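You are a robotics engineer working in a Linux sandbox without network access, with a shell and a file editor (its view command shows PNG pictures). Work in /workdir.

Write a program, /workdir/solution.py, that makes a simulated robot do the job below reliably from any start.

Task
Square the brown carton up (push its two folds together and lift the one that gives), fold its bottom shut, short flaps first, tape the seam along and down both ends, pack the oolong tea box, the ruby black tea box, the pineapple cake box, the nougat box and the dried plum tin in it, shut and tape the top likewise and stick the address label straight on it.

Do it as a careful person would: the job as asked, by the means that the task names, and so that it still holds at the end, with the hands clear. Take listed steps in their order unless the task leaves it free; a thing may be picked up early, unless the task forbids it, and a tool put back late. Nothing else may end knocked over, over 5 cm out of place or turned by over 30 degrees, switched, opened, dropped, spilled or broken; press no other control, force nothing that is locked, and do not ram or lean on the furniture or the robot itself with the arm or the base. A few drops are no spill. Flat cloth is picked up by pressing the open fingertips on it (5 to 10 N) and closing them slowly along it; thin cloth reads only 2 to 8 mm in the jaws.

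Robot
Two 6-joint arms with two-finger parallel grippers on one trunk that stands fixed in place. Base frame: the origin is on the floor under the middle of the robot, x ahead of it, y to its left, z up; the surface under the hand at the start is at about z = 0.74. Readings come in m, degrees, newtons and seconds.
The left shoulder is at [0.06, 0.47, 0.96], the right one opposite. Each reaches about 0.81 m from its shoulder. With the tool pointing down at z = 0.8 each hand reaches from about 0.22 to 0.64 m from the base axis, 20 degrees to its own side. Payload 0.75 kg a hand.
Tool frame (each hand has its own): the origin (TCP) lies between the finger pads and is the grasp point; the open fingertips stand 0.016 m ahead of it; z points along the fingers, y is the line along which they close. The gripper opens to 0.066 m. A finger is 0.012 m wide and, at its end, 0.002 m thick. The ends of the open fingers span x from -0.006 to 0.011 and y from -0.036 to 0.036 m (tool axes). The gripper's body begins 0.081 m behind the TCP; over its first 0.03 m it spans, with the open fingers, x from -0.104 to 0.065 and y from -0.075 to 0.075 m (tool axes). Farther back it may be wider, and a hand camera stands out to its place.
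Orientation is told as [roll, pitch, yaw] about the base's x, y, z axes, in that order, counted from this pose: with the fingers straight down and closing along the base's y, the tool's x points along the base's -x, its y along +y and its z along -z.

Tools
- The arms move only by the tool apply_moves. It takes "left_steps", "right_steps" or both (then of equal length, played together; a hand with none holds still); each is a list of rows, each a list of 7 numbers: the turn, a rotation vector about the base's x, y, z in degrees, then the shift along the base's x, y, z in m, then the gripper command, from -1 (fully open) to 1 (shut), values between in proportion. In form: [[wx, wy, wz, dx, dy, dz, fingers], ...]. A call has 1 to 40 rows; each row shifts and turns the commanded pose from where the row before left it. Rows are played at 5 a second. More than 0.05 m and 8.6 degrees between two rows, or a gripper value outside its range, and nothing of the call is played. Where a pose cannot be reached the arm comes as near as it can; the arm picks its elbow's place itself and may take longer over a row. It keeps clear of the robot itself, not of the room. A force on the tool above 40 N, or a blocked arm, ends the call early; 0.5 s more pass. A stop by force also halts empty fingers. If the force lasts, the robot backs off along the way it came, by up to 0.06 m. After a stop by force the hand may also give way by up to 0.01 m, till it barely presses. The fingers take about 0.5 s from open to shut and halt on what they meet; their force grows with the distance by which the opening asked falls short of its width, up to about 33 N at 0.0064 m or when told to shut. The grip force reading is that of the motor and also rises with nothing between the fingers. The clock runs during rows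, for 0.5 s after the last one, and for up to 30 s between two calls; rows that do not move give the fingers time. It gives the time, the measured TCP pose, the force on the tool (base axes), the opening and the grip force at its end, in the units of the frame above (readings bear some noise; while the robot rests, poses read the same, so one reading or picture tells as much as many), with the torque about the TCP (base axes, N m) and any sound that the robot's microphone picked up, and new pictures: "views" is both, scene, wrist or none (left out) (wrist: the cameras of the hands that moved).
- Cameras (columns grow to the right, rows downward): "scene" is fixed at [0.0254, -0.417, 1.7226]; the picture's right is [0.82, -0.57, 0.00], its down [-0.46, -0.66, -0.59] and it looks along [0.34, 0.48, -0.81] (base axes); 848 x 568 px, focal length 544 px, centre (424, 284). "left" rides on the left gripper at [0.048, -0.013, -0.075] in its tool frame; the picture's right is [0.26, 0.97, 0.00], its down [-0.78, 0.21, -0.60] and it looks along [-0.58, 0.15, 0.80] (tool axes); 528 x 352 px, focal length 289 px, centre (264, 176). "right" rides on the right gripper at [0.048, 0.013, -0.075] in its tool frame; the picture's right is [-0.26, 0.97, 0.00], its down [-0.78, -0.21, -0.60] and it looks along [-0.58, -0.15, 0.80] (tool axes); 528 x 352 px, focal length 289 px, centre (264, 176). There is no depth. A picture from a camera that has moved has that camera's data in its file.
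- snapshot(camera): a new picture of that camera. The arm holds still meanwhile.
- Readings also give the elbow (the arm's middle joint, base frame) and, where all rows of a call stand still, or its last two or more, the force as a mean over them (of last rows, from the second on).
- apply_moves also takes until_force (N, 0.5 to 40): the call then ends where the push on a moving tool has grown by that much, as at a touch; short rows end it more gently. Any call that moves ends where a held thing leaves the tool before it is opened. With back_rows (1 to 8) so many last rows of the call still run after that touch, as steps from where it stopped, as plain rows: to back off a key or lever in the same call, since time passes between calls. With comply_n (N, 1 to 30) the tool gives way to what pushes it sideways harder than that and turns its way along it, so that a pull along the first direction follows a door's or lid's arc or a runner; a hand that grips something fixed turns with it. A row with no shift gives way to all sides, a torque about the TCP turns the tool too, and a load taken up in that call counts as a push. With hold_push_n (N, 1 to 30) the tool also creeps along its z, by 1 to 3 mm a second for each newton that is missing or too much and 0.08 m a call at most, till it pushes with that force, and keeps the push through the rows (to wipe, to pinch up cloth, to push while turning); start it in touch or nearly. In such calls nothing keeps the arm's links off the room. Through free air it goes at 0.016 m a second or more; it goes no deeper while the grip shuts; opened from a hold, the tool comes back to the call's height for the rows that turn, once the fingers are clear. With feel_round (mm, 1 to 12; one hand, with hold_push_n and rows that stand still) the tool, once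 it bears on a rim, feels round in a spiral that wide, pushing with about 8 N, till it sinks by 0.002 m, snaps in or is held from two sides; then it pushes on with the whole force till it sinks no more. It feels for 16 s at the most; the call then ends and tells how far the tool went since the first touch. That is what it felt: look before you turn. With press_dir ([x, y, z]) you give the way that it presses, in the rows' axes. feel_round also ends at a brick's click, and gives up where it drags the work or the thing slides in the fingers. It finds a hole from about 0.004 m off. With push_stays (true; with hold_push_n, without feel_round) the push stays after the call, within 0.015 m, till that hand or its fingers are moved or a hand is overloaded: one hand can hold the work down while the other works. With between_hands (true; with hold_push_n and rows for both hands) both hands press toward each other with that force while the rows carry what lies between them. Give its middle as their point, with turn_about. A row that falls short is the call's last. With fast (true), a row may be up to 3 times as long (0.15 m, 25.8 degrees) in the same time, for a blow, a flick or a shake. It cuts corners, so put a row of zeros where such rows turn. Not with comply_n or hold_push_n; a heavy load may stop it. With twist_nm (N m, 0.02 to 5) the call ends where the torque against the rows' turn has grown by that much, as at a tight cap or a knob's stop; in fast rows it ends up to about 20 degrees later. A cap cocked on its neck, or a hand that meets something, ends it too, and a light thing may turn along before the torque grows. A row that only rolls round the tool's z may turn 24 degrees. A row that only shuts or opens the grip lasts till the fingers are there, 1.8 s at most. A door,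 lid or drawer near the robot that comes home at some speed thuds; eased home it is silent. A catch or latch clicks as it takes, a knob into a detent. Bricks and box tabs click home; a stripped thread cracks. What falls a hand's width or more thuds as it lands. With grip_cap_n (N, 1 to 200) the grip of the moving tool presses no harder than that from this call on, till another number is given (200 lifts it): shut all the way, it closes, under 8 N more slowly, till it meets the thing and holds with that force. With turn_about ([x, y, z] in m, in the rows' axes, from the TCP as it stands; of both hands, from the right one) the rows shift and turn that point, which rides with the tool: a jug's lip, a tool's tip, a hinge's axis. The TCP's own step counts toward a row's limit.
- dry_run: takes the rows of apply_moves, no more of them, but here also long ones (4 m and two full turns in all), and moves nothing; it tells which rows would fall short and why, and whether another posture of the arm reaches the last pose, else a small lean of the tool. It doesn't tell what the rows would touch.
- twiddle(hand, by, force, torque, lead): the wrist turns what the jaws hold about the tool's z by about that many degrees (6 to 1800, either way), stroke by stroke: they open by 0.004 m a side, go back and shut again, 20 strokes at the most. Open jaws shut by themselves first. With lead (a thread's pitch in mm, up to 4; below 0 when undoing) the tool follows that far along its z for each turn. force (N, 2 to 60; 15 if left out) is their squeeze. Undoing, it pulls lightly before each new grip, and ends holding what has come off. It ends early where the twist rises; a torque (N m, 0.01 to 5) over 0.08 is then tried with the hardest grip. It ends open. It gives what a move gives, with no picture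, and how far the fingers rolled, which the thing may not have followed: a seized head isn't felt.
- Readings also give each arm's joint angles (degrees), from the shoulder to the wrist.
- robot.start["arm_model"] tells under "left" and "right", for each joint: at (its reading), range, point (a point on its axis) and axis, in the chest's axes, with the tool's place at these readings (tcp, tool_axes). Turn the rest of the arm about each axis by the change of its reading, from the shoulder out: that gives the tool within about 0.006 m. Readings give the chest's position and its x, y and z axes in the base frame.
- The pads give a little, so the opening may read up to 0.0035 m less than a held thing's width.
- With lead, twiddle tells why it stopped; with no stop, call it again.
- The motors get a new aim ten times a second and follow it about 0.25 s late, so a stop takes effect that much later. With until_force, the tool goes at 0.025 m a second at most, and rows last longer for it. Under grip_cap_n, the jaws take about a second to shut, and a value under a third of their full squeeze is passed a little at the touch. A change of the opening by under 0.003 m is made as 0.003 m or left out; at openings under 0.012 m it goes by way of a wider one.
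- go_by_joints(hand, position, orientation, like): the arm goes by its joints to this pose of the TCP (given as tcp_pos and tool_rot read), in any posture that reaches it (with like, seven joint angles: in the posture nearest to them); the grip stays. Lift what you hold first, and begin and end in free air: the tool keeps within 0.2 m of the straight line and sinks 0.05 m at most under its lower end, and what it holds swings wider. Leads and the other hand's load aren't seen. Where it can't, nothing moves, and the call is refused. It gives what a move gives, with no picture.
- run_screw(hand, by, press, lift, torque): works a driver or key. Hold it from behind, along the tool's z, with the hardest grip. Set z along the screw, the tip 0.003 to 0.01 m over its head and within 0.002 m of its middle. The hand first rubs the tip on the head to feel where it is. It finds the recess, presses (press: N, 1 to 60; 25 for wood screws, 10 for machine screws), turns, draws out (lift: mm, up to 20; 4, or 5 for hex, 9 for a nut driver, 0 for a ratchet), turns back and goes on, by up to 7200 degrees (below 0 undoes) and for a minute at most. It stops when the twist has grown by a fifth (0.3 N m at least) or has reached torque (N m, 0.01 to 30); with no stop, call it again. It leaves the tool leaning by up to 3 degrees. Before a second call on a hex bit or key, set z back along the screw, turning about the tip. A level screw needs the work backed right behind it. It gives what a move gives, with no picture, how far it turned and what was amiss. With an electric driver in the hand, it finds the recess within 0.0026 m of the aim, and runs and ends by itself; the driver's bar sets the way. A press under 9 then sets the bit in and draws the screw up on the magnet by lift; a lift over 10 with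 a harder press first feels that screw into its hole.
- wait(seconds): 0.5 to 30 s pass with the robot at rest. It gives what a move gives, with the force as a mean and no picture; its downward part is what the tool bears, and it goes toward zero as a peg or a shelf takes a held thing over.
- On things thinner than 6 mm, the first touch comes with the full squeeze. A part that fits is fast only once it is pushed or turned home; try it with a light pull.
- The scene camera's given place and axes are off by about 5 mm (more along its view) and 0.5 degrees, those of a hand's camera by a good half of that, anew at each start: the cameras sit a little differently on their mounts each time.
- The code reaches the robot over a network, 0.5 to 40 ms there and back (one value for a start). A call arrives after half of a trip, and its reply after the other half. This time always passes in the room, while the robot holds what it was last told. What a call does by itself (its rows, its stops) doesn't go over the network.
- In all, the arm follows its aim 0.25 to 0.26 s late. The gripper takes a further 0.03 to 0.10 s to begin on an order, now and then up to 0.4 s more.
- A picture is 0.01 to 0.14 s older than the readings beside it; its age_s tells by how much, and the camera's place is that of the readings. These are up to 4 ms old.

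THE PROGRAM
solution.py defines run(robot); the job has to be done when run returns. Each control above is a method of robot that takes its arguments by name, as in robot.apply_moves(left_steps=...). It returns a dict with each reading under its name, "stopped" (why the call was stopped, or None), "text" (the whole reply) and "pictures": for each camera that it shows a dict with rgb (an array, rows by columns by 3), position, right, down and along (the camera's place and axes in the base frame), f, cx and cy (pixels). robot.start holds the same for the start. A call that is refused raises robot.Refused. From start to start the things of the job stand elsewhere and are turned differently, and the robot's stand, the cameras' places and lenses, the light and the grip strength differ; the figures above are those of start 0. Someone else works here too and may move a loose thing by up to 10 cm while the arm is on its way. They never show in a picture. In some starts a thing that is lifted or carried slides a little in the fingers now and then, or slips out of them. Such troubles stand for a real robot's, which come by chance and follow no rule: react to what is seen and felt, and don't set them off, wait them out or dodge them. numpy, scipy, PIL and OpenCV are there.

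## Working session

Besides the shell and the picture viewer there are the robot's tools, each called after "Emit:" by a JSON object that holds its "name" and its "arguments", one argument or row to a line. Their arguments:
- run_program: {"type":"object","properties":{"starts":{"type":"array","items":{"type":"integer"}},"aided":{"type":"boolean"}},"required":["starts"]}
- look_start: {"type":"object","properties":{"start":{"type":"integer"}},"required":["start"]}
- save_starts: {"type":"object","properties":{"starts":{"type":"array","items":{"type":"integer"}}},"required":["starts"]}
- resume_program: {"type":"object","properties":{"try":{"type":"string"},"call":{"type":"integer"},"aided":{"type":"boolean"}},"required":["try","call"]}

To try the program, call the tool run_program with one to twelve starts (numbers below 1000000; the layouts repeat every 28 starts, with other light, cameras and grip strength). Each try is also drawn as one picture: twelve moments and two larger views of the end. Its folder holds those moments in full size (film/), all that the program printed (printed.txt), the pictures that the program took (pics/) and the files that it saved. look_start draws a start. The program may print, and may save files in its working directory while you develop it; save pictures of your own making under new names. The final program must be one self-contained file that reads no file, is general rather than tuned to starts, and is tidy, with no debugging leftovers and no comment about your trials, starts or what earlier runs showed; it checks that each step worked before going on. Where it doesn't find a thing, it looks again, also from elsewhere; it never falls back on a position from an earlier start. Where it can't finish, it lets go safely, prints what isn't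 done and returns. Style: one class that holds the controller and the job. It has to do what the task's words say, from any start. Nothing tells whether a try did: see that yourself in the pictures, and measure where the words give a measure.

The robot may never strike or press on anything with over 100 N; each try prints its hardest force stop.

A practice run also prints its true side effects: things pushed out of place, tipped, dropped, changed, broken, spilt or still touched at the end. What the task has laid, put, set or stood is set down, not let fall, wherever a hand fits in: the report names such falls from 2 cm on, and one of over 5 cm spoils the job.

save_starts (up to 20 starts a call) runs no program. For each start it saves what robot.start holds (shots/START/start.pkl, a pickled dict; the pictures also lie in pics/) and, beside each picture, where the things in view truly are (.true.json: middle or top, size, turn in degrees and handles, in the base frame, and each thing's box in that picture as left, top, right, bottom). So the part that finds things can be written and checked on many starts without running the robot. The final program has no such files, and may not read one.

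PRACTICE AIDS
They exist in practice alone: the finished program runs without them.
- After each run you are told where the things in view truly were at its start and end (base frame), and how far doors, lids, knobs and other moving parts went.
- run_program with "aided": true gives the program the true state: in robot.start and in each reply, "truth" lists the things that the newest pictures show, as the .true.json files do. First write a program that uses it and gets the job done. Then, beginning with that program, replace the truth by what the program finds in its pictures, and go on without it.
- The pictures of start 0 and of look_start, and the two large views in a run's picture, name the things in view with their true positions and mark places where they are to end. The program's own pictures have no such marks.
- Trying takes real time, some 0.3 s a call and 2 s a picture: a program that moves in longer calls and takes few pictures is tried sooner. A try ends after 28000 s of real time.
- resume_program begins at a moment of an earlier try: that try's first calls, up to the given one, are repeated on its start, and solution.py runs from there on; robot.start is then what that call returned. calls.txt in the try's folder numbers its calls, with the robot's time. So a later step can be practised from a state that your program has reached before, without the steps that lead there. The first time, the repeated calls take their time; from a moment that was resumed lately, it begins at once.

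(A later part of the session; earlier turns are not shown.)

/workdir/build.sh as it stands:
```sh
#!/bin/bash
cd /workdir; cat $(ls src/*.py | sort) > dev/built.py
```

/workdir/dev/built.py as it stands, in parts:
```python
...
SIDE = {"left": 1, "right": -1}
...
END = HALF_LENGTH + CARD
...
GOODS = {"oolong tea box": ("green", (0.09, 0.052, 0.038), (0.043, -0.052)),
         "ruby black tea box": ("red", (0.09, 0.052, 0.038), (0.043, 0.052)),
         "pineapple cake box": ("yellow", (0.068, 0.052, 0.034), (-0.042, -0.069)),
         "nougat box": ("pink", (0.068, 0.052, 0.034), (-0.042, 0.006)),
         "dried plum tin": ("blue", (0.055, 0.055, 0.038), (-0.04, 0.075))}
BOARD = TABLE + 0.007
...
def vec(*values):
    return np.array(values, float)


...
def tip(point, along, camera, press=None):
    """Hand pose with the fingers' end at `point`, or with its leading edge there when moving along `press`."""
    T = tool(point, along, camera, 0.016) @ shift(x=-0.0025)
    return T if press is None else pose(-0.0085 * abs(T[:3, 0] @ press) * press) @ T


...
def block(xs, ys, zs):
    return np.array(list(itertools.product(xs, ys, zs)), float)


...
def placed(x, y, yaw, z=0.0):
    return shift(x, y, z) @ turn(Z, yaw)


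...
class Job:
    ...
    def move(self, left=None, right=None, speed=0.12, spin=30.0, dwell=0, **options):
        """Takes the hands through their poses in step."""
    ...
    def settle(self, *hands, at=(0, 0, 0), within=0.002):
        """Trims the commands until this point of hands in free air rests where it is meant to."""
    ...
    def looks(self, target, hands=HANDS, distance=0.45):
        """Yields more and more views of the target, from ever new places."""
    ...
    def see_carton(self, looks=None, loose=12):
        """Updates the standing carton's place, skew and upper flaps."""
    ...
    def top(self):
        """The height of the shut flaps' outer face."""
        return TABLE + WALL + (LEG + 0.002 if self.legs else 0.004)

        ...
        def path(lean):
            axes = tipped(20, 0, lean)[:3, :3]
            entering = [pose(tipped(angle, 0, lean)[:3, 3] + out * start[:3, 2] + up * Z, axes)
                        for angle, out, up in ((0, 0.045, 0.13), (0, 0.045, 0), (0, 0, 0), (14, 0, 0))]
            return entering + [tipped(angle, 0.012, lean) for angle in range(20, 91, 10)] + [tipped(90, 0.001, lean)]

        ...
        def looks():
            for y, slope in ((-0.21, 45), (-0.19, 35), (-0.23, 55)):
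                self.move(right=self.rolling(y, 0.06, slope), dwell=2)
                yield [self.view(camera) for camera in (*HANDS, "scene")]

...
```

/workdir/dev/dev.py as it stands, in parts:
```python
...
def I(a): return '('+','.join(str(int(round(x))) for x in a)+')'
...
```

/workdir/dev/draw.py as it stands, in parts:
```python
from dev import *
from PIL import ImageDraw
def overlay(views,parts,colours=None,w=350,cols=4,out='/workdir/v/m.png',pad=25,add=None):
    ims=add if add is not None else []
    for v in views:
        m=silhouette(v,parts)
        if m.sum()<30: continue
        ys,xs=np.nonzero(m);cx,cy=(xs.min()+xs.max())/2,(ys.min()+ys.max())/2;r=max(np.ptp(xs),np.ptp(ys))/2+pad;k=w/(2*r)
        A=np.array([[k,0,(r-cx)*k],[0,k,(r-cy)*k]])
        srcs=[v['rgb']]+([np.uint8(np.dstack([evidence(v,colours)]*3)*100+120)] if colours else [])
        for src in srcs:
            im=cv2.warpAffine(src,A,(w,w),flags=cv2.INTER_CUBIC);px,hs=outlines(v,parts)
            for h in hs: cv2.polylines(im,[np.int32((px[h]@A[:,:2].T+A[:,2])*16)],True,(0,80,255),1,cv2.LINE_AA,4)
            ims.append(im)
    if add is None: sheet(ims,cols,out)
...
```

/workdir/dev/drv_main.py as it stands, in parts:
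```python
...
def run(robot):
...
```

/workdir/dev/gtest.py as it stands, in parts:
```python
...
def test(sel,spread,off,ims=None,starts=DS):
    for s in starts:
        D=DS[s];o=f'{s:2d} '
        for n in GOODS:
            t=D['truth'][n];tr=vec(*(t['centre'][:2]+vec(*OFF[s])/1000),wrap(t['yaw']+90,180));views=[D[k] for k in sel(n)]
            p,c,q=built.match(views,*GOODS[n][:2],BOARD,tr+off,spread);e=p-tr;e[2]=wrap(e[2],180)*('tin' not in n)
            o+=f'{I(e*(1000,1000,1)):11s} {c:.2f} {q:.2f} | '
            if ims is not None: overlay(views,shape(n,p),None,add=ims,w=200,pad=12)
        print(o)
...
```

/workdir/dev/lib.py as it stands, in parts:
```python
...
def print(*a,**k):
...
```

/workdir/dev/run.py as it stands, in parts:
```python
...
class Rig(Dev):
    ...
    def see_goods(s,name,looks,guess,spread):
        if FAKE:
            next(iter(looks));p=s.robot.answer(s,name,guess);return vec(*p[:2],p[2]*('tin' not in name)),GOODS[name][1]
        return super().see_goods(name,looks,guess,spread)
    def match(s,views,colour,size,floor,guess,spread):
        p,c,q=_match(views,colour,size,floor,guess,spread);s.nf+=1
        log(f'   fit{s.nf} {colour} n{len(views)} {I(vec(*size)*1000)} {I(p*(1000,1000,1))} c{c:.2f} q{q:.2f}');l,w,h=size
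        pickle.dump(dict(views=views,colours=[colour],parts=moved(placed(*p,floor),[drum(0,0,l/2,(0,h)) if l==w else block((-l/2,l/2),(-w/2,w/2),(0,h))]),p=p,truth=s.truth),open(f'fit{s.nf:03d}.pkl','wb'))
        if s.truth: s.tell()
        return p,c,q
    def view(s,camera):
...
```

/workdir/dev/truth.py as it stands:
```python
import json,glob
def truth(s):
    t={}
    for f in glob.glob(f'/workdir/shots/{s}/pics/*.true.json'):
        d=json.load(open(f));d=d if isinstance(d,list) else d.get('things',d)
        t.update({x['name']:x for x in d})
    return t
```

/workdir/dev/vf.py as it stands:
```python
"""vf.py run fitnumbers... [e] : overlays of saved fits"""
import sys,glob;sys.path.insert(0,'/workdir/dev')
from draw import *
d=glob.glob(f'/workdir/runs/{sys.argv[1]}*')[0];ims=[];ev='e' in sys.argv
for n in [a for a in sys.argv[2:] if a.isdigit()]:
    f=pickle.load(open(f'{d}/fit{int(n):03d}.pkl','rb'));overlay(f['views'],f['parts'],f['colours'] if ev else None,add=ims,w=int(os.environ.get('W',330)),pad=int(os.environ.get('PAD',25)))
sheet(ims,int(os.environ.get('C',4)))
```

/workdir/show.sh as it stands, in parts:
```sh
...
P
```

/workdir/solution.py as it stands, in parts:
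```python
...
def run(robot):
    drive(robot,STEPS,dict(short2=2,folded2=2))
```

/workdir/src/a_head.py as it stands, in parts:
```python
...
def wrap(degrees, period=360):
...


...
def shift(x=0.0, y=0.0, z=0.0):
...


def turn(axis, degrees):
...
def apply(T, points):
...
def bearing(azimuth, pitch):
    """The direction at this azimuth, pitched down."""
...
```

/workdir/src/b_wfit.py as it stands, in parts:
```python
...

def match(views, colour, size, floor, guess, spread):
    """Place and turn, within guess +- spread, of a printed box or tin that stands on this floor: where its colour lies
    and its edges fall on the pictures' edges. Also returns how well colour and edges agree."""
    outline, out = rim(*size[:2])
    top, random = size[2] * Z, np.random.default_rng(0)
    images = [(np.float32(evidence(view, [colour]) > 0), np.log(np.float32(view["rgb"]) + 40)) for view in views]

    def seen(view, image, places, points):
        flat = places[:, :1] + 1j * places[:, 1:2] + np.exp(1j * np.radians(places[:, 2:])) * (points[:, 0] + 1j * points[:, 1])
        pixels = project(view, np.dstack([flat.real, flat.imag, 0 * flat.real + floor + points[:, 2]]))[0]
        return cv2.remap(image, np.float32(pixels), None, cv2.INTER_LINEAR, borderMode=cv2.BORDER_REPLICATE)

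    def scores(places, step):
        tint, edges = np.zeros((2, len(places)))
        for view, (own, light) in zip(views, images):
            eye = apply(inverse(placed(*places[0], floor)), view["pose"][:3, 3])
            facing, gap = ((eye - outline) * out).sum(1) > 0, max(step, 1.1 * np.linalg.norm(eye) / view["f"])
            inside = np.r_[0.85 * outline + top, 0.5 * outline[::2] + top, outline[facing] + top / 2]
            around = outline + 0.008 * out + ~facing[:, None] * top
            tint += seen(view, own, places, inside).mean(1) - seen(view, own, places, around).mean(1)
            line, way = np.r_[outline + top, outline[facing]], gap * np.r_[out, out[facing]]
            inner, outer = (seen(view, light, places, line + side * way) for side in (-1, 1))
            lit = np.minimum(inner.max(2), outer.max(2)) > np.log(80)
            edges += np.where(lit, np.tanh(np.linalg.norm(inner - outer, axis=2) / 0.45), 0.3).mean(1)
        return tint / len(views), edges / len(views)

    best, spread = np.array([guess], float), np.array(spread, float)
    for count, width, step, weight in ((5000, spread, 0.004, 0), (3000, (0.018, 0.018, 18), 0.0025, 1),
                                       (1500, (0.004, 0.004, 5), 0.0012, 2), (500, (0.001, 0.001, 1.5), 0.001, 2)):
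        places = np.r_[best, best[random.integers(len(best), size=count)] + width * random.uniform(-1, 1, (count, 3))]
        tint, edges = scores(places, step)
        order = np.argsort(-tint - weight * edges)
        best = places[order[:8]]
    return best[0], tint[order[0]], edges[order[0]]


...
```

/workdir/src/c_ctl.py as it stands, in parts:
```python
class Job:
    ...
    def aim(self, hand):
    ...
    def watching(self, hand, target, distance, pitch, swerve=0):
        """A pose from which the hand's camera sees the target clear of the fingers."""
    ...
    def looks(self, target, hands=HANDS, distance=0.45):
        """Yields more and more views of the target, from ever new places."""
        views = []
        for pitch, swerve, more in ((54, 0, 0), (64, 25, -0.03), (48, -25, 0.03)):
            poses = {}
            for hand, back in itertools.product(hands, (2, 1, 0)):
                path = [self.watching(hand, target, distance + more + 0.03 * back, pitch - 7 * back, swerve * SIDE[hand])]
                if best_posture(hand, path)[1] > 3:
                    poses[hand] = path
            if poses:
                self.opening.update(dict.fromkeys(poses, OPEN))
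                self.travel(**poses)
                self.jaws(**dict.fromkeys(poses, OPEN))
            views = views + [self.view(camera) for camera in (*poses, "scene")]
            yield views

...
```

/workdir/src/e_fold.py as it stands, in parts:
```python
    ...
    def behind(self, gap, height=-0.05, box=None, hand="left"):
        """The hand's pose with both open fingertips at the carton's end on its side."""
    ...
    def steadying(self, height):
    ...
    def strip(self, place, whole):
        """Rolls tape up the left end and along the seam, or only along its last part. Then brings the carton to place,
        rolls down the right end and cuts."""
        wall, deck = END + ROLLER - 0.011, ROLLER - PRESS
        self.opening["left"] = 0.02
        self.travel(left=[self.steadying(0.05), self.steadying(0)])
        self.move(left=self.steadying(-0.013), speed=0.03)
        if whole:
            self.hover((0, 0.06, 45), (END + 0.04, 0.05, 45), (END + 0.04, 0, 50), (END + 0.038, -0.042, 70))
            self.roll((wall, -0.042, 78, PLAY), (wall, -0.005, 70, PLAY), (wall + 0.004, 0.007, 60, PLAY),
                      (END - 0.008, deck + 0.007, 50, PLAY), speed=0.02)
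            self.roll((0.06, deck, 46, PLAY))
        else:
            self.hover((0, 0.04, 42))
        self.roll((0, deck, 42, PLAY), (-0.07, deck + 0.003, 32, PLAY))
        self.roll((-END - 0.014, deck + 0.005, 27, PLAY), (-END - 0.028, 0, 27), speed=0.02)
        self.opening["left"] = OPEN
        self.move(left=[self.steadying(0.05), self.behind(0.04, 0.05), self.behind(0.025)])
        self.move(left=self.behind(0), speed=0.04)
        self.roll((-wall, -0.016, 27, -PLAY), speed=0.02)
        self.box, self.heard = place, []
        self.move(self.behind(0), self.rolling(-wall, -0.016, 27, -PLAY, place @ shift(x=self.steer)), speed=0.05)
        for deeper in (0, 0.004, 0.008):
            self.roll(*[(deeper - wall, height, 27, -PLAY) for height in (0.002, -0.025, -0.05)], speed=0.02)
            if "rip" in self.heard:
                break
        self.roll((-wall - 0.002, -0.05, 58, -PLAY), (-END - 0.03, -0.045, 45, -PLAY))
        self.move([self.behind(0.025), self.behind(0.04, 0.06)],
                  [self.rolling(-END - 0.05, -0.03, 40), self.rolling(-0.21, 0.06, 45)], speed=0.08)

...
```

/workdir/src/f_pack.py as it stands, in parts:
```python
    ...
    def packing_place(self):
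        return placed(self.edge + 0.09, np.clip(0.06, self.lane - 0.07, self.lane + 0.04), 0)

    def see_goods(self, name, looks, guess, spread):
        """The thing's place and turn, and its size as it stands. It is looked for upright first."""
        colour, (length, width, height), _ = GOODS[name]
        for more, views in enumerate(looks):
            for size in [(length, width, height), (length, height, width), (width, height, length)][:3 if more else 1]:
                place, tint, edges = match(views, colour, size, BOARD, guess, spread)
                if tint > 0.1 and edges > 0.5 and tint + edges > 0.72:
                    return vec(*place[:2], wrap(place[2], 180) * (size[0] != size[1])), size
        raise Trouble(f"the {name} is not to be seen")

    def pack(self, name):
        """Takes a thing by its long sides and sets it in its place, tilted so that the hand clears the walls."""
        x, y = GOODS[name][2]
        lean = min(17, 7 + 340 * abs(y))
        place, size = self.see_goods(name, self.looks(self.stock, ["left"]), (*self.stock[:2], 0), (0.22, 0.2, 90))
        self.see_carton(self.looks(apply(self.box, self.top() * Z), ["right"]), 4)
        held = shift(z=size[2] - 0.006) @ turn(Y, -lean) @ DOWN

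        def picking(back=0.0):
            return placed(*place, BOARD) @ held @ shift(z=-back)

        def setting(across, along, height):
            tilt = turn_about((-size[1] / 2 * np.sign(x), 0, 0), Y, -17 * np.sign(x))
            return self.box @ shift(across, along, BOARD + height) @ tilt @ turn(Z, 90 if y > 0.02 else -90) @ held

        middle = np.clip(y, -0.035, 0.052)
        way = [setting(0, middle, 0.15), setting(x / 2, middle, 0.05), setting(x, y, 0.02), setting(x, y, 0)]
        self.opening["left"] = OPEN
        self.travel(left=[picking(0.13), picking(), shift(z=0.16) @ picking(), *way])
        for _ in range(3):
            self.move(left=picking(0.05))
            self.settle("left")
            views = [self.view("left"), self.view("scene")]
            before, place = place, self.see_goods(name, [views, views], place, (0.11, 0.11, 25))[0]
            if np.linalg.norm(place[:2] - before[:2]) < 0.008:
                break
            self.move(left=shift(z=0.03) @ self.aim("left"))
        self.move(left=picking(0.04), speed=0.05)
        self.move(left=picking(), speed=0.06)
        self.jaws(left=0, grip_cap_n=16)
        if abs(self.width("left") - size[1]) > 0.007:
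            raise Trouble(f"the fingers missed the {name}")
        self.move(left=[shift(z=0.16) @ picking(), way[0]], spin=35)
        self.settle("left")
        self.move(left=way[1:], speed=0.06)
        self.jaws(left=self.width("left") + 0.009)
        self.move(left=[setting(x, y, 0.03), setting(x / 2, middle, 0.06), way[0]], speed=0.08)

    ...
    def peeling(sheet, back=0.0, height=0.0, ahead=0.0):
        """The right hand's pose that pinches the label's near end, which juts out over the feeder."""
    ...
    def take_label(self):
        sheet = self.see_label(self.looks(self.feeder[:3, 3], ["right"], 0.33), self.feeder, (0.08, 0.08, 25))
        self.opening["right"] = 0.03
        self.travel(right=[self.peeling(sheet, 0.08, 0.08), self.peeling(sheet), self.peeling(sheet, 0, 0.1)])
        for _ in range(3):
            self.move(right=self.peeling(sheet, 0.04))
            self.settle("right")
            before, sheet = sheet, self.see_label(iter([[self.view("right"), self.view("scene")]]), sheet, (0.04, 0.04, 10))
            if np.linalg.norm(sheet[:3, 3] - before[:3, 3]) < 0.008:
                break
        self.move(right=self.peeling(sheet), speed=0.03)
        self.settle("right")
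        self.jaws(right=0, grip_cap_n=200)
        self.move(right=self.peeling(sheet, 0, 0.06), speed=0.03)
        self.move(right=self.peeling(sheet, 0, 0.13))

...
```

```bash
cd /workdir; python3 - <<'P'
s=open('src/f_pack.py').read()
s=s.replace("0, 0), Y, -17 * np.sign(x))","0, 0), Y, -np.interp(height, (0.02, 0.12), (17, 0)) * np.sign(x))")
s=s.replace("setting(0, middle, 0.15)","setting(0, middle, 0.14)")
open('src/f_pack.py','w').write(s)
s=open('src/e_fold.py').read()
s=s.replace('''        self.move(left=[self.steadying(0.05), self.behind(0.04, 0.05), self.behind(0.025)])
''','''        over = self.box @ tip((-0.03, END + 0.02, self.top() + 0.06), bearing(-62, 62), -Z)
        self.move(left=[self.steadying(0.04), over, self.behind(0.04, 0.04), self.behind(0.025)])
''')
open('src/e_fold.py','w').write(s)
P
./build.sh; python3 dev/sim.py
```

```text
0 (0.47, 0.155, 0) 795s 319 calls {} [] 7 swings 
1 (0.42, 0.205, 0) 806s 324 calls {} [] 7 swings 
2 (0.47, 0.205, 1) 803s 320 calls {} [] 7 swings 
3 (0.52, 0.155, 0) 800s 321 calls {} [] 9 swings 
4 (0.52, 0.155, 1) 803s 321 calls {} [] 9 swings 
5 (0.42, 0.055, 1) 792s 319 calls {} [] 7 swings 
6 (0.47, 0.005, 0) 440s 173 calls {} ["FAILED ruby Trouble('the left hand cannot reach') line [1286, 601]"] 4 swings 
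7 (0.47, 0.005, 1) 438s 173 calls {} ["FAILED ruby Trouble('the left hand cannot reach') line [1286, 601]"] 4 swings 
8 (0.42, 0.105, 0) 794s 319 calls {} [] 7 swings 
```

```bash
cd /workdir; sed -i 's/-np.interp(height, (0.02, 0.12), (17, 0)) \* np.sign(x))/np.interp(height, (0.02, 0.12), (-17 * np.sign(x), -17 * (x > 0))))/' src/f_pack.py; ./build.sh; python3 dev/sim.py 6 7 3 | cut -c1-300; sed -i 's/dict(short2=2,folded2=2)/dict(oolong=0,short2=2,folded2=2)/' solution.py
```

```text
6 (0.47, 0.005, 0) 515s 212 calls {'pack:1288l': (-2, '(-58,69,28,-24,77,33)'), 'pack:1289l': (-2, '(-58,70,29,-24,76,34)'), 'pack:1290l': (-1, '(-59,67,30,-23,76,33)')} ["FAILED dried Trouble('the left hand cannot reach') line [1286, 601]"] 4 swings ['swing l quarter_turn', 'swing r quarter_turn', 
7 (0.47, 0.005, 1) 512s 212 calls {'pack:1288l': (-2, '(-58,69,28,-24,77,33)'), 'pack:1289l': (-2, '(-58,70,29,-24,76,34)'), 'pack:1290l': (-1, '(-59,67,30,-23,76,33)')} ["FAILED dried Trouble('the left hand cannot reach') line [1286, 601]"] 4 swings ['swing l quarter_turn', 'swing r quarter_turn', 
3 (0.52, 0.155, 0) 801s 321 calls {} [] 9 swings ['swing l stand_up', 'swing l looks', 'swing l quarter_turn', 'swing r quarter_turn', 'swing l looks', 'swing r looks', 'swing r bend_flap', 'swing r looks', 'swing r stick_label']
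```

```bash
cd /workdir; python3 - <<'P'
import sys;sys.path.insert(0,'dev')
from dev import *
from truth import truth
for s in range(28):
    t=truth(s);c=t['brown carton']['centre'];b=t['white parts board'];B=placed(*b['centre'][:2],b['yaw']+90)
    P=apply(B,np.array([(x,-.095,0) for x in np.linspace(-.155,.155,30)]));e=c[0]-.21;m=P[P[:,0]<e+.185]
    g=min(apply(placed(*t[n]['centre'][:2],t[n]['yaw']+90),block((-GOODS[n][1][0]/2,GOODS[n][1][0]/2),(-.026,),(0,)))[:,1].min() for n in GOODS if t[n]['centre'][0]<e+.3)
    f=t.get('label feeder') or t['address label'];gn=t.get('red tape gun',{'centre':[0,0]})
    print(s,I(vec(*c[:2])*1000),'board-cy',int((m[:,1].min()-c[1])*1000),'goods-cy',int((g-c[1])*1000),'gun',I((vec(*gn['centre'][:2])-c[:2])*1000),'feeder',I((vec(*f['centre'][:2])-c[:2])*1000),round(f['yaw']+90))
P
```

```text
0 (470,155) board-cy 159 goods-cy 175 gun (22,-373) feeder (-25,-543) -1
1 (423,102) board-cy 188 goods-cy 183 gun (-423,-102) feeder (21,-544) 16
2 (470,155) board-cy 183 goods-cy 203 gun (-470,-155) feeder (-33,-549) 16
3 (473,102) board-cy 150 goods-cy 155 gun (-473,-102) feeder (-58,-533) -12
4 (470,5) board-cy 125 goods-cy 170 gun (-470,-5) feeder (4,-532) -11
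5 (470,105) board-cy 127 goods-cy 156 gun (-470,-105) feeder (-7,-533) -13Traceback (most recent call last):
  File "<stdin>", line 5, in <module>
KeyError: 'white parts board'
```

```bash
cd /workdir; python3 - <<'P'
import sys;sys.path.insert(0,'dev')
from dev import *
from truth import truth
o=[]
for s in range(28):
    t=truth(s);c=t['brown carton']['centre'];n=t['nougat box'];B=placed(*n['centre'][:2],n['yaw']+90)@shift(.015,.047)
    P=apply(B,np.array([(x,-.095,0) for x in np.linspace(-.155,.155,30)]));e=c[0]-.21;m=P[P[:,0]<e+.185]
    o.append(f"{s}:{I(vec(*c[:2])*1000)} {int((m[:,1].min()-c[1])*1000)},{int((n['centre'][1]-c[1])*1000)}")
print('  '.join(o))
P
```

```text
Traceback (most recent call last):
  File "<stdin>", line 6, in <module>
KeyError: 'brown carton'
```

```bash
cd /workdir; python3 - <<'P'
import sys;sys.path.insert(0,'dev')
from dev import *
from truth import truth
o=[]
for s in range(28):
    t=truth(s)
    try: c=t['brown carton']['centre'] if 'brown carton' in t else vec(*t['brown carton left wall']['centre'])-(0,.035,0);n=t['nougat box']
    except Exception as e: o.append(f'{s}:?');continue
    B=placed(*n['centre'][:2],n['yaw']+90)@shift(.015,.047)
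    P=apply(B,np.array([(x,-.095,0) for x in np.linspace(-.155,.155,30)]));e=c[0]-.21;m=P[P[:,0]<e+.185]
    o.append(f"{s}:{I(vec(*c[:2])*1000)} {int((m[:,1].min()-c[1])*1000)},{int((n['centre'][1]-c[1])*1000)}")
print('  '.join(o))
P
```

```text
0:(470,155) 159,207  1:(423,102) 188,240  2:(470,155) 183,232  3:(473,102) 150,199  4:(470,5) 124,203  5:(470,105) 127,185  6:(470,5) 170,222  7:(470,105) 144,193  8:(420,155) 154,203  9:(520,155) 125,208  10:(470,105) 167,215  11:(420,105) 177,225  12:(520,155) 149,196  13:(420,155) 151,198  14:(475,169) 131,191  15:(420,55) 155,218  16:(420,205) 181,228  17:(420,105) 135,196  18:(420,55) 191,239  19:(470,105) 184,233  20:(420,155) 133,181  21:(520,155) 153,201  22:(470,155) 184,233  23:(420,205) 170,219  24:(420,155) 183,234  25:(420,55) 146,195  26:(470,205) 151,199  27:(470,205) 155,213
```

```bash
cd /workdir; python3 - <<'P'
s=open('src/f_pack.py').read()
s=s.replace("self.lane + 0.04), 0)","self.lane + (0.06 if self.lane < -0.04 else 0.03)), 0)") if 0 else s
s=s.replace("np.clip(0.06, self.lane - 0.07, self.lane + 0.04)","np.clip(0.3 * self.lane + 0.01, self.lane - 0.07, self.lane + 0.065)")
s=s.replace("tilt @ turn(Z, 90 if y > 0.02 else -90) @ held","tilt @ turn(Z, 90 - 100 * height if y > 0.02 else -90) @ held")
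s=s.replace('''        self.see_carton(self.looks(apply(self.box, self.top() * Z), ["right"]), 4)
        held''','''        held''')
s=s.replace('''        middle = np.clip(y, -0.035, 0.052)
        way = [setting(0, middle, 0.14), setting(x / 2, middle, 0.05), setting(x, y, 0.02), setting(x, y, 0)]
''','''        def way():
            middle = np.clip(y, -0.035, 0.052)
            return [setting(0, middle, 0.14), setting(x / 2, middle, 0.05), setting(x, y, 0.02), setting(x, y, 0)]

''').replace("shift(z=0.16) @ picking(), *way])","shift(z=0.15) @ picking(), *way()])")
s=s.replace('''        self.move(left=[shift(z=0.16) @ picking(), way[0]], spin=35)
        self.settle("left")
        self.move(left=way[1:], speed=0.06)
''','''        self.move(left=shift(z=0.15) @ picking())
        self.see_carton(self.looks(apply(self.box, self.top() * Z), ["right"]), 4)
        self.move(left=way()[0], spin=35)
        self.settle("left")
        self.move(left=way()[1:], speed=0.06)
''').replace("[setting(x, y, 0.03), setting(x / 2, middle, 0.06), way[0]]","way()[2::-1]")
open('src/f_pack.py','w').write(s)
P
./build.sh; python3 dev/sim.py | cut -c1-300
```

```text
0 (0.47, 0.155, 0) 797s 324 calls {} [] 7 swings 
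1 (0.42, 0.205, 0) 810s 329 calls {} [] 7 swings 
2 (0.47, 0.205, 1) 806s 325 calls {} [] 7 swings 
3 (0.52, 0.155, 0) 804s 326 calls {} [] 9 swings 
4 (0.52, 0.155, 1) 806s 326 calls {} [] 9 swings 
5 (0.42, 0.055, 1) 796s 324 calls {} [] 7 swings 
6 (0.47, 0.005, 0) 796s 325 calls {'take_label:1311r': (1, '(50,-18,177,-97,68,67)'), 'take_label:1313r': (1, '(47,-11,177,-102,69,75)')} [] 8 swings 
7 (0.47, 0.005, 1) 791s 325 calls {} [] 8 swings 
8 (0.42, 0.105, 0) 799s 324 calls {} [] 7 swings 
```

Emit:
{"name": "resume_program", "arguments": {
  "try": "084_start0",
  "call": 272,
  "aided": true
}}

```text
start 0: the program ran to its end; ended at 472 s after 62 calls; force stops 0; side effects: none; picture: runs/086_start0/film.png
truly, at the start (base frame, m): brown carton middle [0.47, 0.155, 0.742], turned -90.0 degrees; oolong tea box middle [0.555, 0.452, 0.766], turned -92.0 degrees; brown carton inside top [0.425, 0.155, 0.818], turned -90.0 degrees; ruby black tea box middle [0.551, 0.358, 0.766], turned -92.0 degrees; pineapple cake box middle [0.442, 0.456, 0.764], turned -92.0 degrees; nougat box middle [0.438, 0.362, 0.764], turned -92.0 degrees; dried plum tin middle [0.343, 0.413, 0.766], turned -92.0 degrees; address label middle [0.419, -0.387, 0.815], turned -91.0 degrees; label feeder middle [0.445, -0.388, 0.777], turned -91.0 degrees; white parts board middle [0.455, 0.409, 0.743], turned -92.0 degrees; brown carton left bottom flap middle [0.385, 0.19, 0.748], turned to 0.0 degrees (shut 90.0, open 0.0); brown carton front bottom flap middle [0.381, 0.155, 0.742], turned to 0.0 degrees (shut 90.0, open 0.0); brown carton left wall middle [0.47, 0.19, 0.748], turned to 2.0 degrees (shut 90.0, open 0.0); red tape gun middle [0.492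, -0.218, 0.769], turned 3.0 degrees; brown carton left top flap middle [0.555, 0.19, 0.748], turned to 0.0 degrees (shut 90.0, open 0.0); brown carton front top flap middle [0.559, 0.155, 0.742], turned to 0.0 degrees (shut 90.0, open 0.0)
truly, at the end (base frame, m): brown carton middle [0.436, 0.03, 0.792], turned -91.0 degrees; oolong tea box middle [0.395, -0.014, 0.766], turned -180.0 degrees; brown carton inside top [0.36, 0.031, 0.748], turned -91.0 degrees; ruby black tea box middle [0.551, 0.358, 0.766], turned -92.0 degrees; pineapple cake box middle [0.442, 0.456, 0.764], turned -92.0 degrees; nougat box middle [0.438, 0.362, 0.764], turned -92.0 degrees; dried plum tin middle [0.343, 0.413, 0.766], turned -92.0 degrees; address label middle [0.419, -0.387, 0.815], turned -91.0 degrees; white parts board middle [0.455, 0.409, 0.743], turned -92.0 degrees; brown carton left top flap middle [0.362, 0.175, 0.862], turned to -52.6 degrees (shut 90.0, open 0.0); brown carton left wall middle [0.361, 0.145, 0.792], turned to 91.1 degrees (shut 90.0, open 0.0); brown carton right top flap middle [0.358, -0.109, 0.863], turned to -51.6 degrees (shut 90.0, open 0.0); brown carton left bottom flap middle [0.36, 0.106, 0.746], turned to 89.8 degrees (shut 90.0, open 0.0); brown carton back top flap middle [0.252, 0.035, 0.865], turned to -54.5 degrees (shut 90.0, open 0.0); brown carton front top flap middle [0.466, 0.03, 0.867], turned to -50.7 degrees (shut 90.0, open 0.0); brown carton front bottom flap middle [0.398, 0.031, 0.742], turned to 90.2 degrees (shut 90.0, open 0.0)
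truly, parts that move: brown carton left bottom flap turns from 90 (shut) to 0 (open) degrees: 0 at the start, 0 to 90 on the way, 89.8 at the end; brown carton front bottom flap turns from 90 (shut) to 0 (open) degrees: 0 at the start, 0 to 90.3 on the way, 90.2 at the end; brown carton left wall turns from 90 (shut) to 0 (open) degrees: 2 at the start, 2 to 91.2 on the way, 91.1 at the end; brown carton left top flap turns from 90 (shut) to 0 (open) degrees: 0 at the start, -99 to 0 on the way, -52.6 at the end; brown carton front top flap turns from 90 (shut) to 0 (open) degrees: 0 at the start, -95.5 to 1.4 on the way, -50.7 at the end; brown carton back bottom flap turns from 90 (shut) to 0 (open) degrees: 90.3 at the start, 90.1 to 90.3 on the way, 90.1 at the end; brown carton back wall turns from 90 (shut) to 0 (open) degrees: 88.8 at the start, 88.8 to 88.9 on the way, 88.9 at the end; brown carton right bottom flap turns from 90 (shut) to 0 (open) degrees: 90 at the start, 89.8 to 90 on the way, 89.8 at the end
```

```bash
cd /workdir; CW=190 ./show.sh 200 150 650 450 2 600
```

```text
runs/086_start0
   fit1 card n3 (357,34,0,90,3,3,1,1) q0.54 sd(0,1,0,1,1,1,1,1)
       carton(430,34,792,-89,90) lbf=90 
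SAVED turned call 292
   fit2 card n3 (358,33,-1,89,-57,-49,-56,-54) q0.39 sd(0,1,0,0,1,1,2,1)
       carton(431,31,792,-90,90) Ktf=-55 ftf=-51 ltf=-53 rbf=90 rtf=-52 
SAVED spread call 304
   fit3 green n2 (90,52,38) (560,446,-3) c0.39 q0.80
   fit4 green n2 (90,52,38) (558,447,-2) c0.42 q0.59
   fit5 card n2 (357,33,-1,89,-56,-49,-56,-54) q0.42 sd(1,1,0,1,1,3,2,1)
       tea(552,449,919,-92,0) 
SAVED oolong call 325
   fit6 red n2 (90,52,38) (556,353,-2) c0.18 q0.59
       carton(436,30,792,-91,90) tea(395,-14,766,-180,0) 
   fit7 red n2 (90,52,38) (553,352,-5) c0.21 q0.46
       fbf=90 
   fit8 red n2 (90,52,38) (553,352,-5) c0.21 q0.46
   fit9 red n2 (90,38,52) (491,349,1) c0.32 q0.42
   fit10 red n2 (52,38,90) (505,333,-35) c0.16 q0.34
FAILED ruby Trouble('the ruby black tea box is not to be seen') line [1278, 1252]
```

```bash
cd /workdir; W=330 PAD=30 python3 dev/vf.py 086 4 6 7 5
```

```text
(no output)
```

View /workdir/v/m.png

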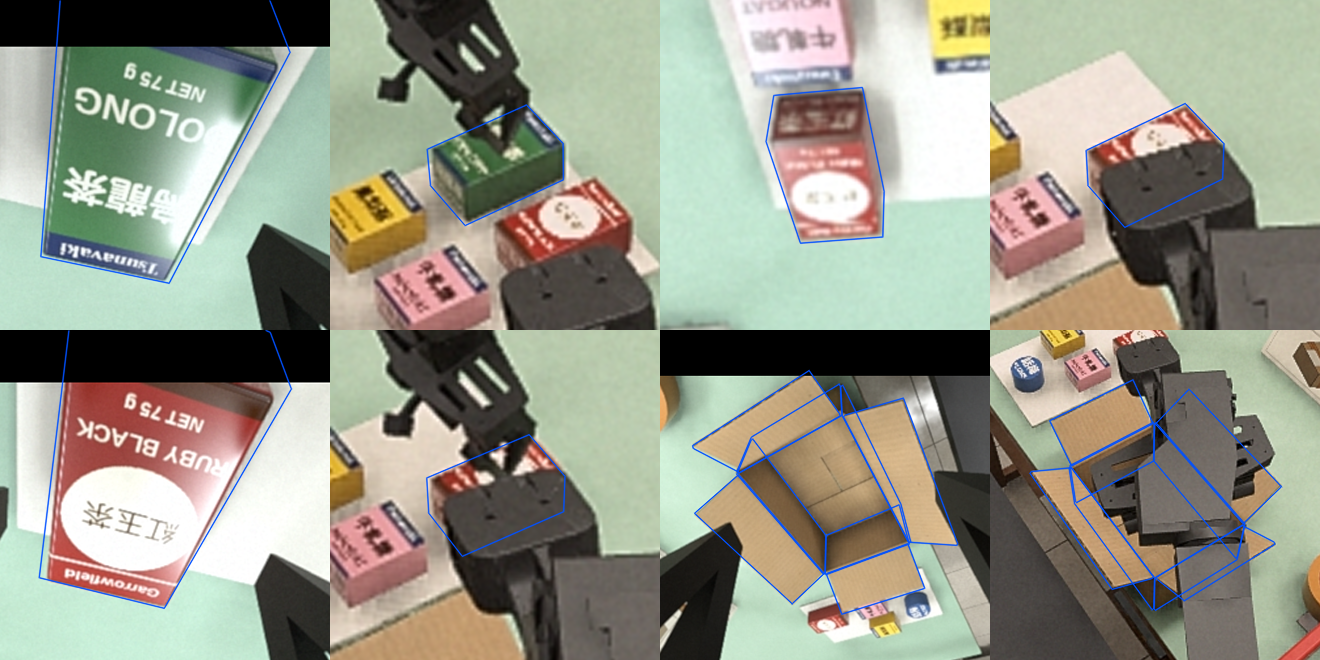

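```bash
cd /workdir; python3 - <<'P'
s=open('src/b_wfit.py').read()
def rep(a,b):
    global s
    assert a in s,a
    s=s.replace(a,b)
rep('''def match(views, colour, size, floor, guess, spread):
    """Place and turn, within guess +- spread, of a printed box or tin that stands on this floor: where its colour lies
    and its edges fall on the pictures' edges. Also returns how well colour and edges agree."""''','''def match(views, colour, size, guess, spread):
    """The x, y, turn and z, within guess +- spread, of the foot of a printed box or tin: where its colour lies and its
    edges fall on the pictures' edges. Also returns how well colour and edges agree."""''')
rep("np.radians(places[:, 2:]))","np.radians(places[:, 2:3]))")
rep("0 * flat.real + floor + points[:, 2]","places[:, 3:] + points[:, 2]")
rep("placed(*places[0], floor)","placed(*places[0])")
rep('''    best, spread = np.array([guess], float), np.array(spread, float)
    for count, width, step, weight in ((5000, spread, 0.004, 0), (3000, (0.018, 0.018, 18), 0.0025, 1),
                                       (1500, (0.004, 0.004, 5), 0.0012, 2), (500, (0.001, 0.001, 1.5), 0.001, 2)):''','''    best = np.array([guess], float)
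    for count, width, step, weight in ((8000, spread, 0.004, 0), (4000, (0.018, 0.018, 20, 0), 0.0025, 1),
                                       (2000, (0.004, 0.004, 5, 0.005), 0.0015, 2), (800, (0.0015, 0.0015, 1.5, 0.002), 0.001, 2)):''')
rep("(count, 3))]","(count, 4))]")
open('src/b_wfit.py','w').write(s)
s=open('src/c_ctl.py').read()
rep('''                path = [self.watching(hand, target, distance + more + 0.03 * back, pitch - 7 * back, swerve * SIDE[hand])]
''','''                aside = swerve if hand == "left" else 25 - swerve
                path = [self.watching(hand, target, distance + more + 0.03 * back, pitch - 7 * back, aside)]
''')
rep('"""Yields more and more views of the target, from ever new places."""','''"""Yields more and more views of the target, from ever new places. The right hand keeps out of the scene's view."""''')
open('src/c_ctl.py','w').write(s)
s=open('src/f_pack.py').read()
rep('''match(views, colour, size, BOARD, guess, spread)
                if tint > 0.1 and edges > 0.5 and tint + edges > 0.72:
                    return vec(*place[:2], wrap(place[2], 180) * (size[0] != size[1])), size''','''match(views, colour, size, (*guess[:3], BOARD), (*spread, 0))
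                if tint > 0.1 and edges > 0.45 and tint + edges > 0.68:
                    return vec(*place[:2], wrap(place[2], 180) * (size[0] != size[1]), place[3]), size''')
rep("placed(*place, BOARD) @ held @ shift(z=-back)","placed(*place) @ held @ shift(aside, 0, -back)")
rep("def picking(back=0.0):","def picking(back=0.0, aside=0.0):")
rep('''            self.move(left=picking(0.05))
            self.settle("left")
''','''            self.move(left=picking(0.065, 0.035))
            self.settle("left")
''')
rep('''self.see_goods(name, [views, views], place, (0.11, 0.11, 25))[0]''','''self.see_goods(name, [views], place, (0.11, 0.11, 25))[0]''')
rep('''            self.move(left=shift(z=0.03) @ self.aim("left"))
        self.move(left=picking(0.04), speed=0.05)
''','''        self.move(left=picking(0.04))
        self.settle("left")
''')
open('src/f_pack.py','w').write(s)
s=open('dev/run.py').read()
rep("def match(s,views,colour,size,floor,guess,spread):\n        p,c,q=_match(views,colour,size,floor,guess,spread)","def match(s,views,colour,size,guess,spread):\n        p,c,q=_match(views,colour,size,guess,spread)")
rep("I(p*(1000,1000,1))","I(p*(1000,1000,1,1000))");rep("placed(*p,floor)","placed(*p)");rep("p[2]*('tin' not in name))","p[2]*('tin' not in name),BOARD)")
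open('dev/run.py','w').write(s)
s=open('dev/gtest.py').read()
rep("built.match(views,*GOODS[n][:2],BOARD,tr+off,spread);e=p-tr;","built.match(views,*GOODS[n][:2],(*(tr+off),BOARD),(*spread,0));e=p-(*tr,BOARD);");rep("e*(1000,1000,1)):11s","e*(1000,1000,1,1000)):14s")
open('dev/gtest.py','w').write(s)
s=open('src/f_pack.py').read()
rep("self.peeling(sheet, 0.08, 0.08)","self.peeling(sheet, 0.04, 0.08)")
open('src/f_pack.py','w').write(s)
P
./build.sh; python3 dev/sim.py | cut -c1-300 & python3 dev/gtest.py | head -14; wait
```

```text
0 (0.47, 0.155, 0) 805s 324 calls {} [] 7 swings 
1 (0.42, 0.205, 0) 816s 329 calls {'see_lying_carton:786r': (4, '(49,36,35,6,101,-49)')} [] 7 swings 
2 (0.47, 0.205, 1) 812s 325 calls {} [] 7 swings 
3 (0.52, 0.155, 0) 810s 326 calls {'see_lying_carton:786r': (3, '(39,36,34,6,102,-49)')} [] 9 swings 
4 (0.52, 0.155, 1) 811s 326 calls {'see_lying_carton:786r': (3, '(39,36,34,6,102,-49)')} [] 9 swings 
5 (0.42, 0.055, 1) 803s 324 calls {} [] 7 swings 
6 (0.47, 0.005, 0) 802s 325 calls {} [] 8 swings 
7 (0.47, 0.005, 1) 798s 325 calls {} [] 8 swings 
8 (0.42, 0.105, 0) 806s 324 calls {} [] 7 swings 
coarse
 1 (1,1,0,-2)     0.57 0.75 | (1,1,0,-1)     0.41 0.81 | (1,1,2,-2)     0.63 0.75 | (0,0,1,0)      0.69 0.69 | (0,0,0,0)      0.52 0.74 | 
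 2 (1,1,0,-3)     0.56 0.79 | (2,1,1,-3)     0.48 0.79 | (1,0,1,-3)     0.63 0.76 | (2,0,-1,-1)    0.66 0.70 | (1,0,0,0)      0.53 0.75 | 
 3 (-1,1,0,-2)    0.54 0.76 | (1,0,1,-3)     0.21 0.73 | (-1,-1,0,-1)   0.66 0.81 | (0,0,1,0)      0.46 0.69 | (0,0,0,2)      0.56 0.72 | 
 5 (1,-1,0,-1)    0.53 0.77 | (0,-1,0,1)     0.32 0.76 | (3,-1,-1,-6)   0.33 0.58 | (-1,0,-1,2)    0.41 0.61 | (-1,-1,0,2)    0.39 0.63 | 
 9 (1,2,0,-3)     0.24 0.79 | (1,0,0,-2)     0.52 0.81 | (1,0,1,-3)     0.45 0.77 | (0,0,0,-1)     0.74 0.71 | (0,-1,0,-2)    0.49 0.75 | 
16 (2,0,2,2)      0.36 0.79 | (1,1,0,2)      0.59 0.84 | (2,1,2,1)      0.49 0.76 | (1,-1,0,3)     0.69 0.77 | (1,0,0,1)      0.45 0.79 | 
two close
 1 (0,1,0,0)      0.26 0.67 | (1,0,0,-3)     0.25 0.67 | (0,1,0,0)      0.42 0.70 | (0,0,0,-2)     0.51 0.60 | (-1,0,0,0)     0.42 0.77 | 
 2 (1,1,1,-4)     0.47 0.67 | (2,1,0,-3)     0.28 0.62 | (1,0,1,-3)     0.54 0.71 | (3,0,0,-5)     0.44 0.60 | (1,0,0,-1)     0.37 0.76 | 
 3 (-1,2,0,-5)    0.18 0.62 | (2,1,0,-6)     0.23 0.65 | (-1,0,0,-4)    0.25 0.63 | (4,-1,-1,-6)   0.39 0.56 | (0,-1,0,-2)    0.44 0.75 | 
 5 (-1,-1,0,0)    0.25 0.64 | (2,-1,0,-2)    0.21 0.72 | (1,-1,0,0)     0.25 0.61 | (1,-1,0,-2)    0.69 0.65 | (-1,0,0,2)     0.60 0.77 | 
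 9 (-1,1,0,-2)    0.11 0.71 | (0,1,-1,-2)    0.22 0.70 | (-1,0,0,-1)    0.19 0.67 | (0,0,0,-2)     0.44 0.66 | (-1,0,0,0)     0.46 0.77 | 
16 (0,1,1,3)      0.41 0.67 | (1,1,1,1)      0.29 0.61 | (1,0,1,2)      0.55 0.69 | (1,0,0,2)      0.51 0.56 | (0,1,0,3)      0.44 0.76 | 
```

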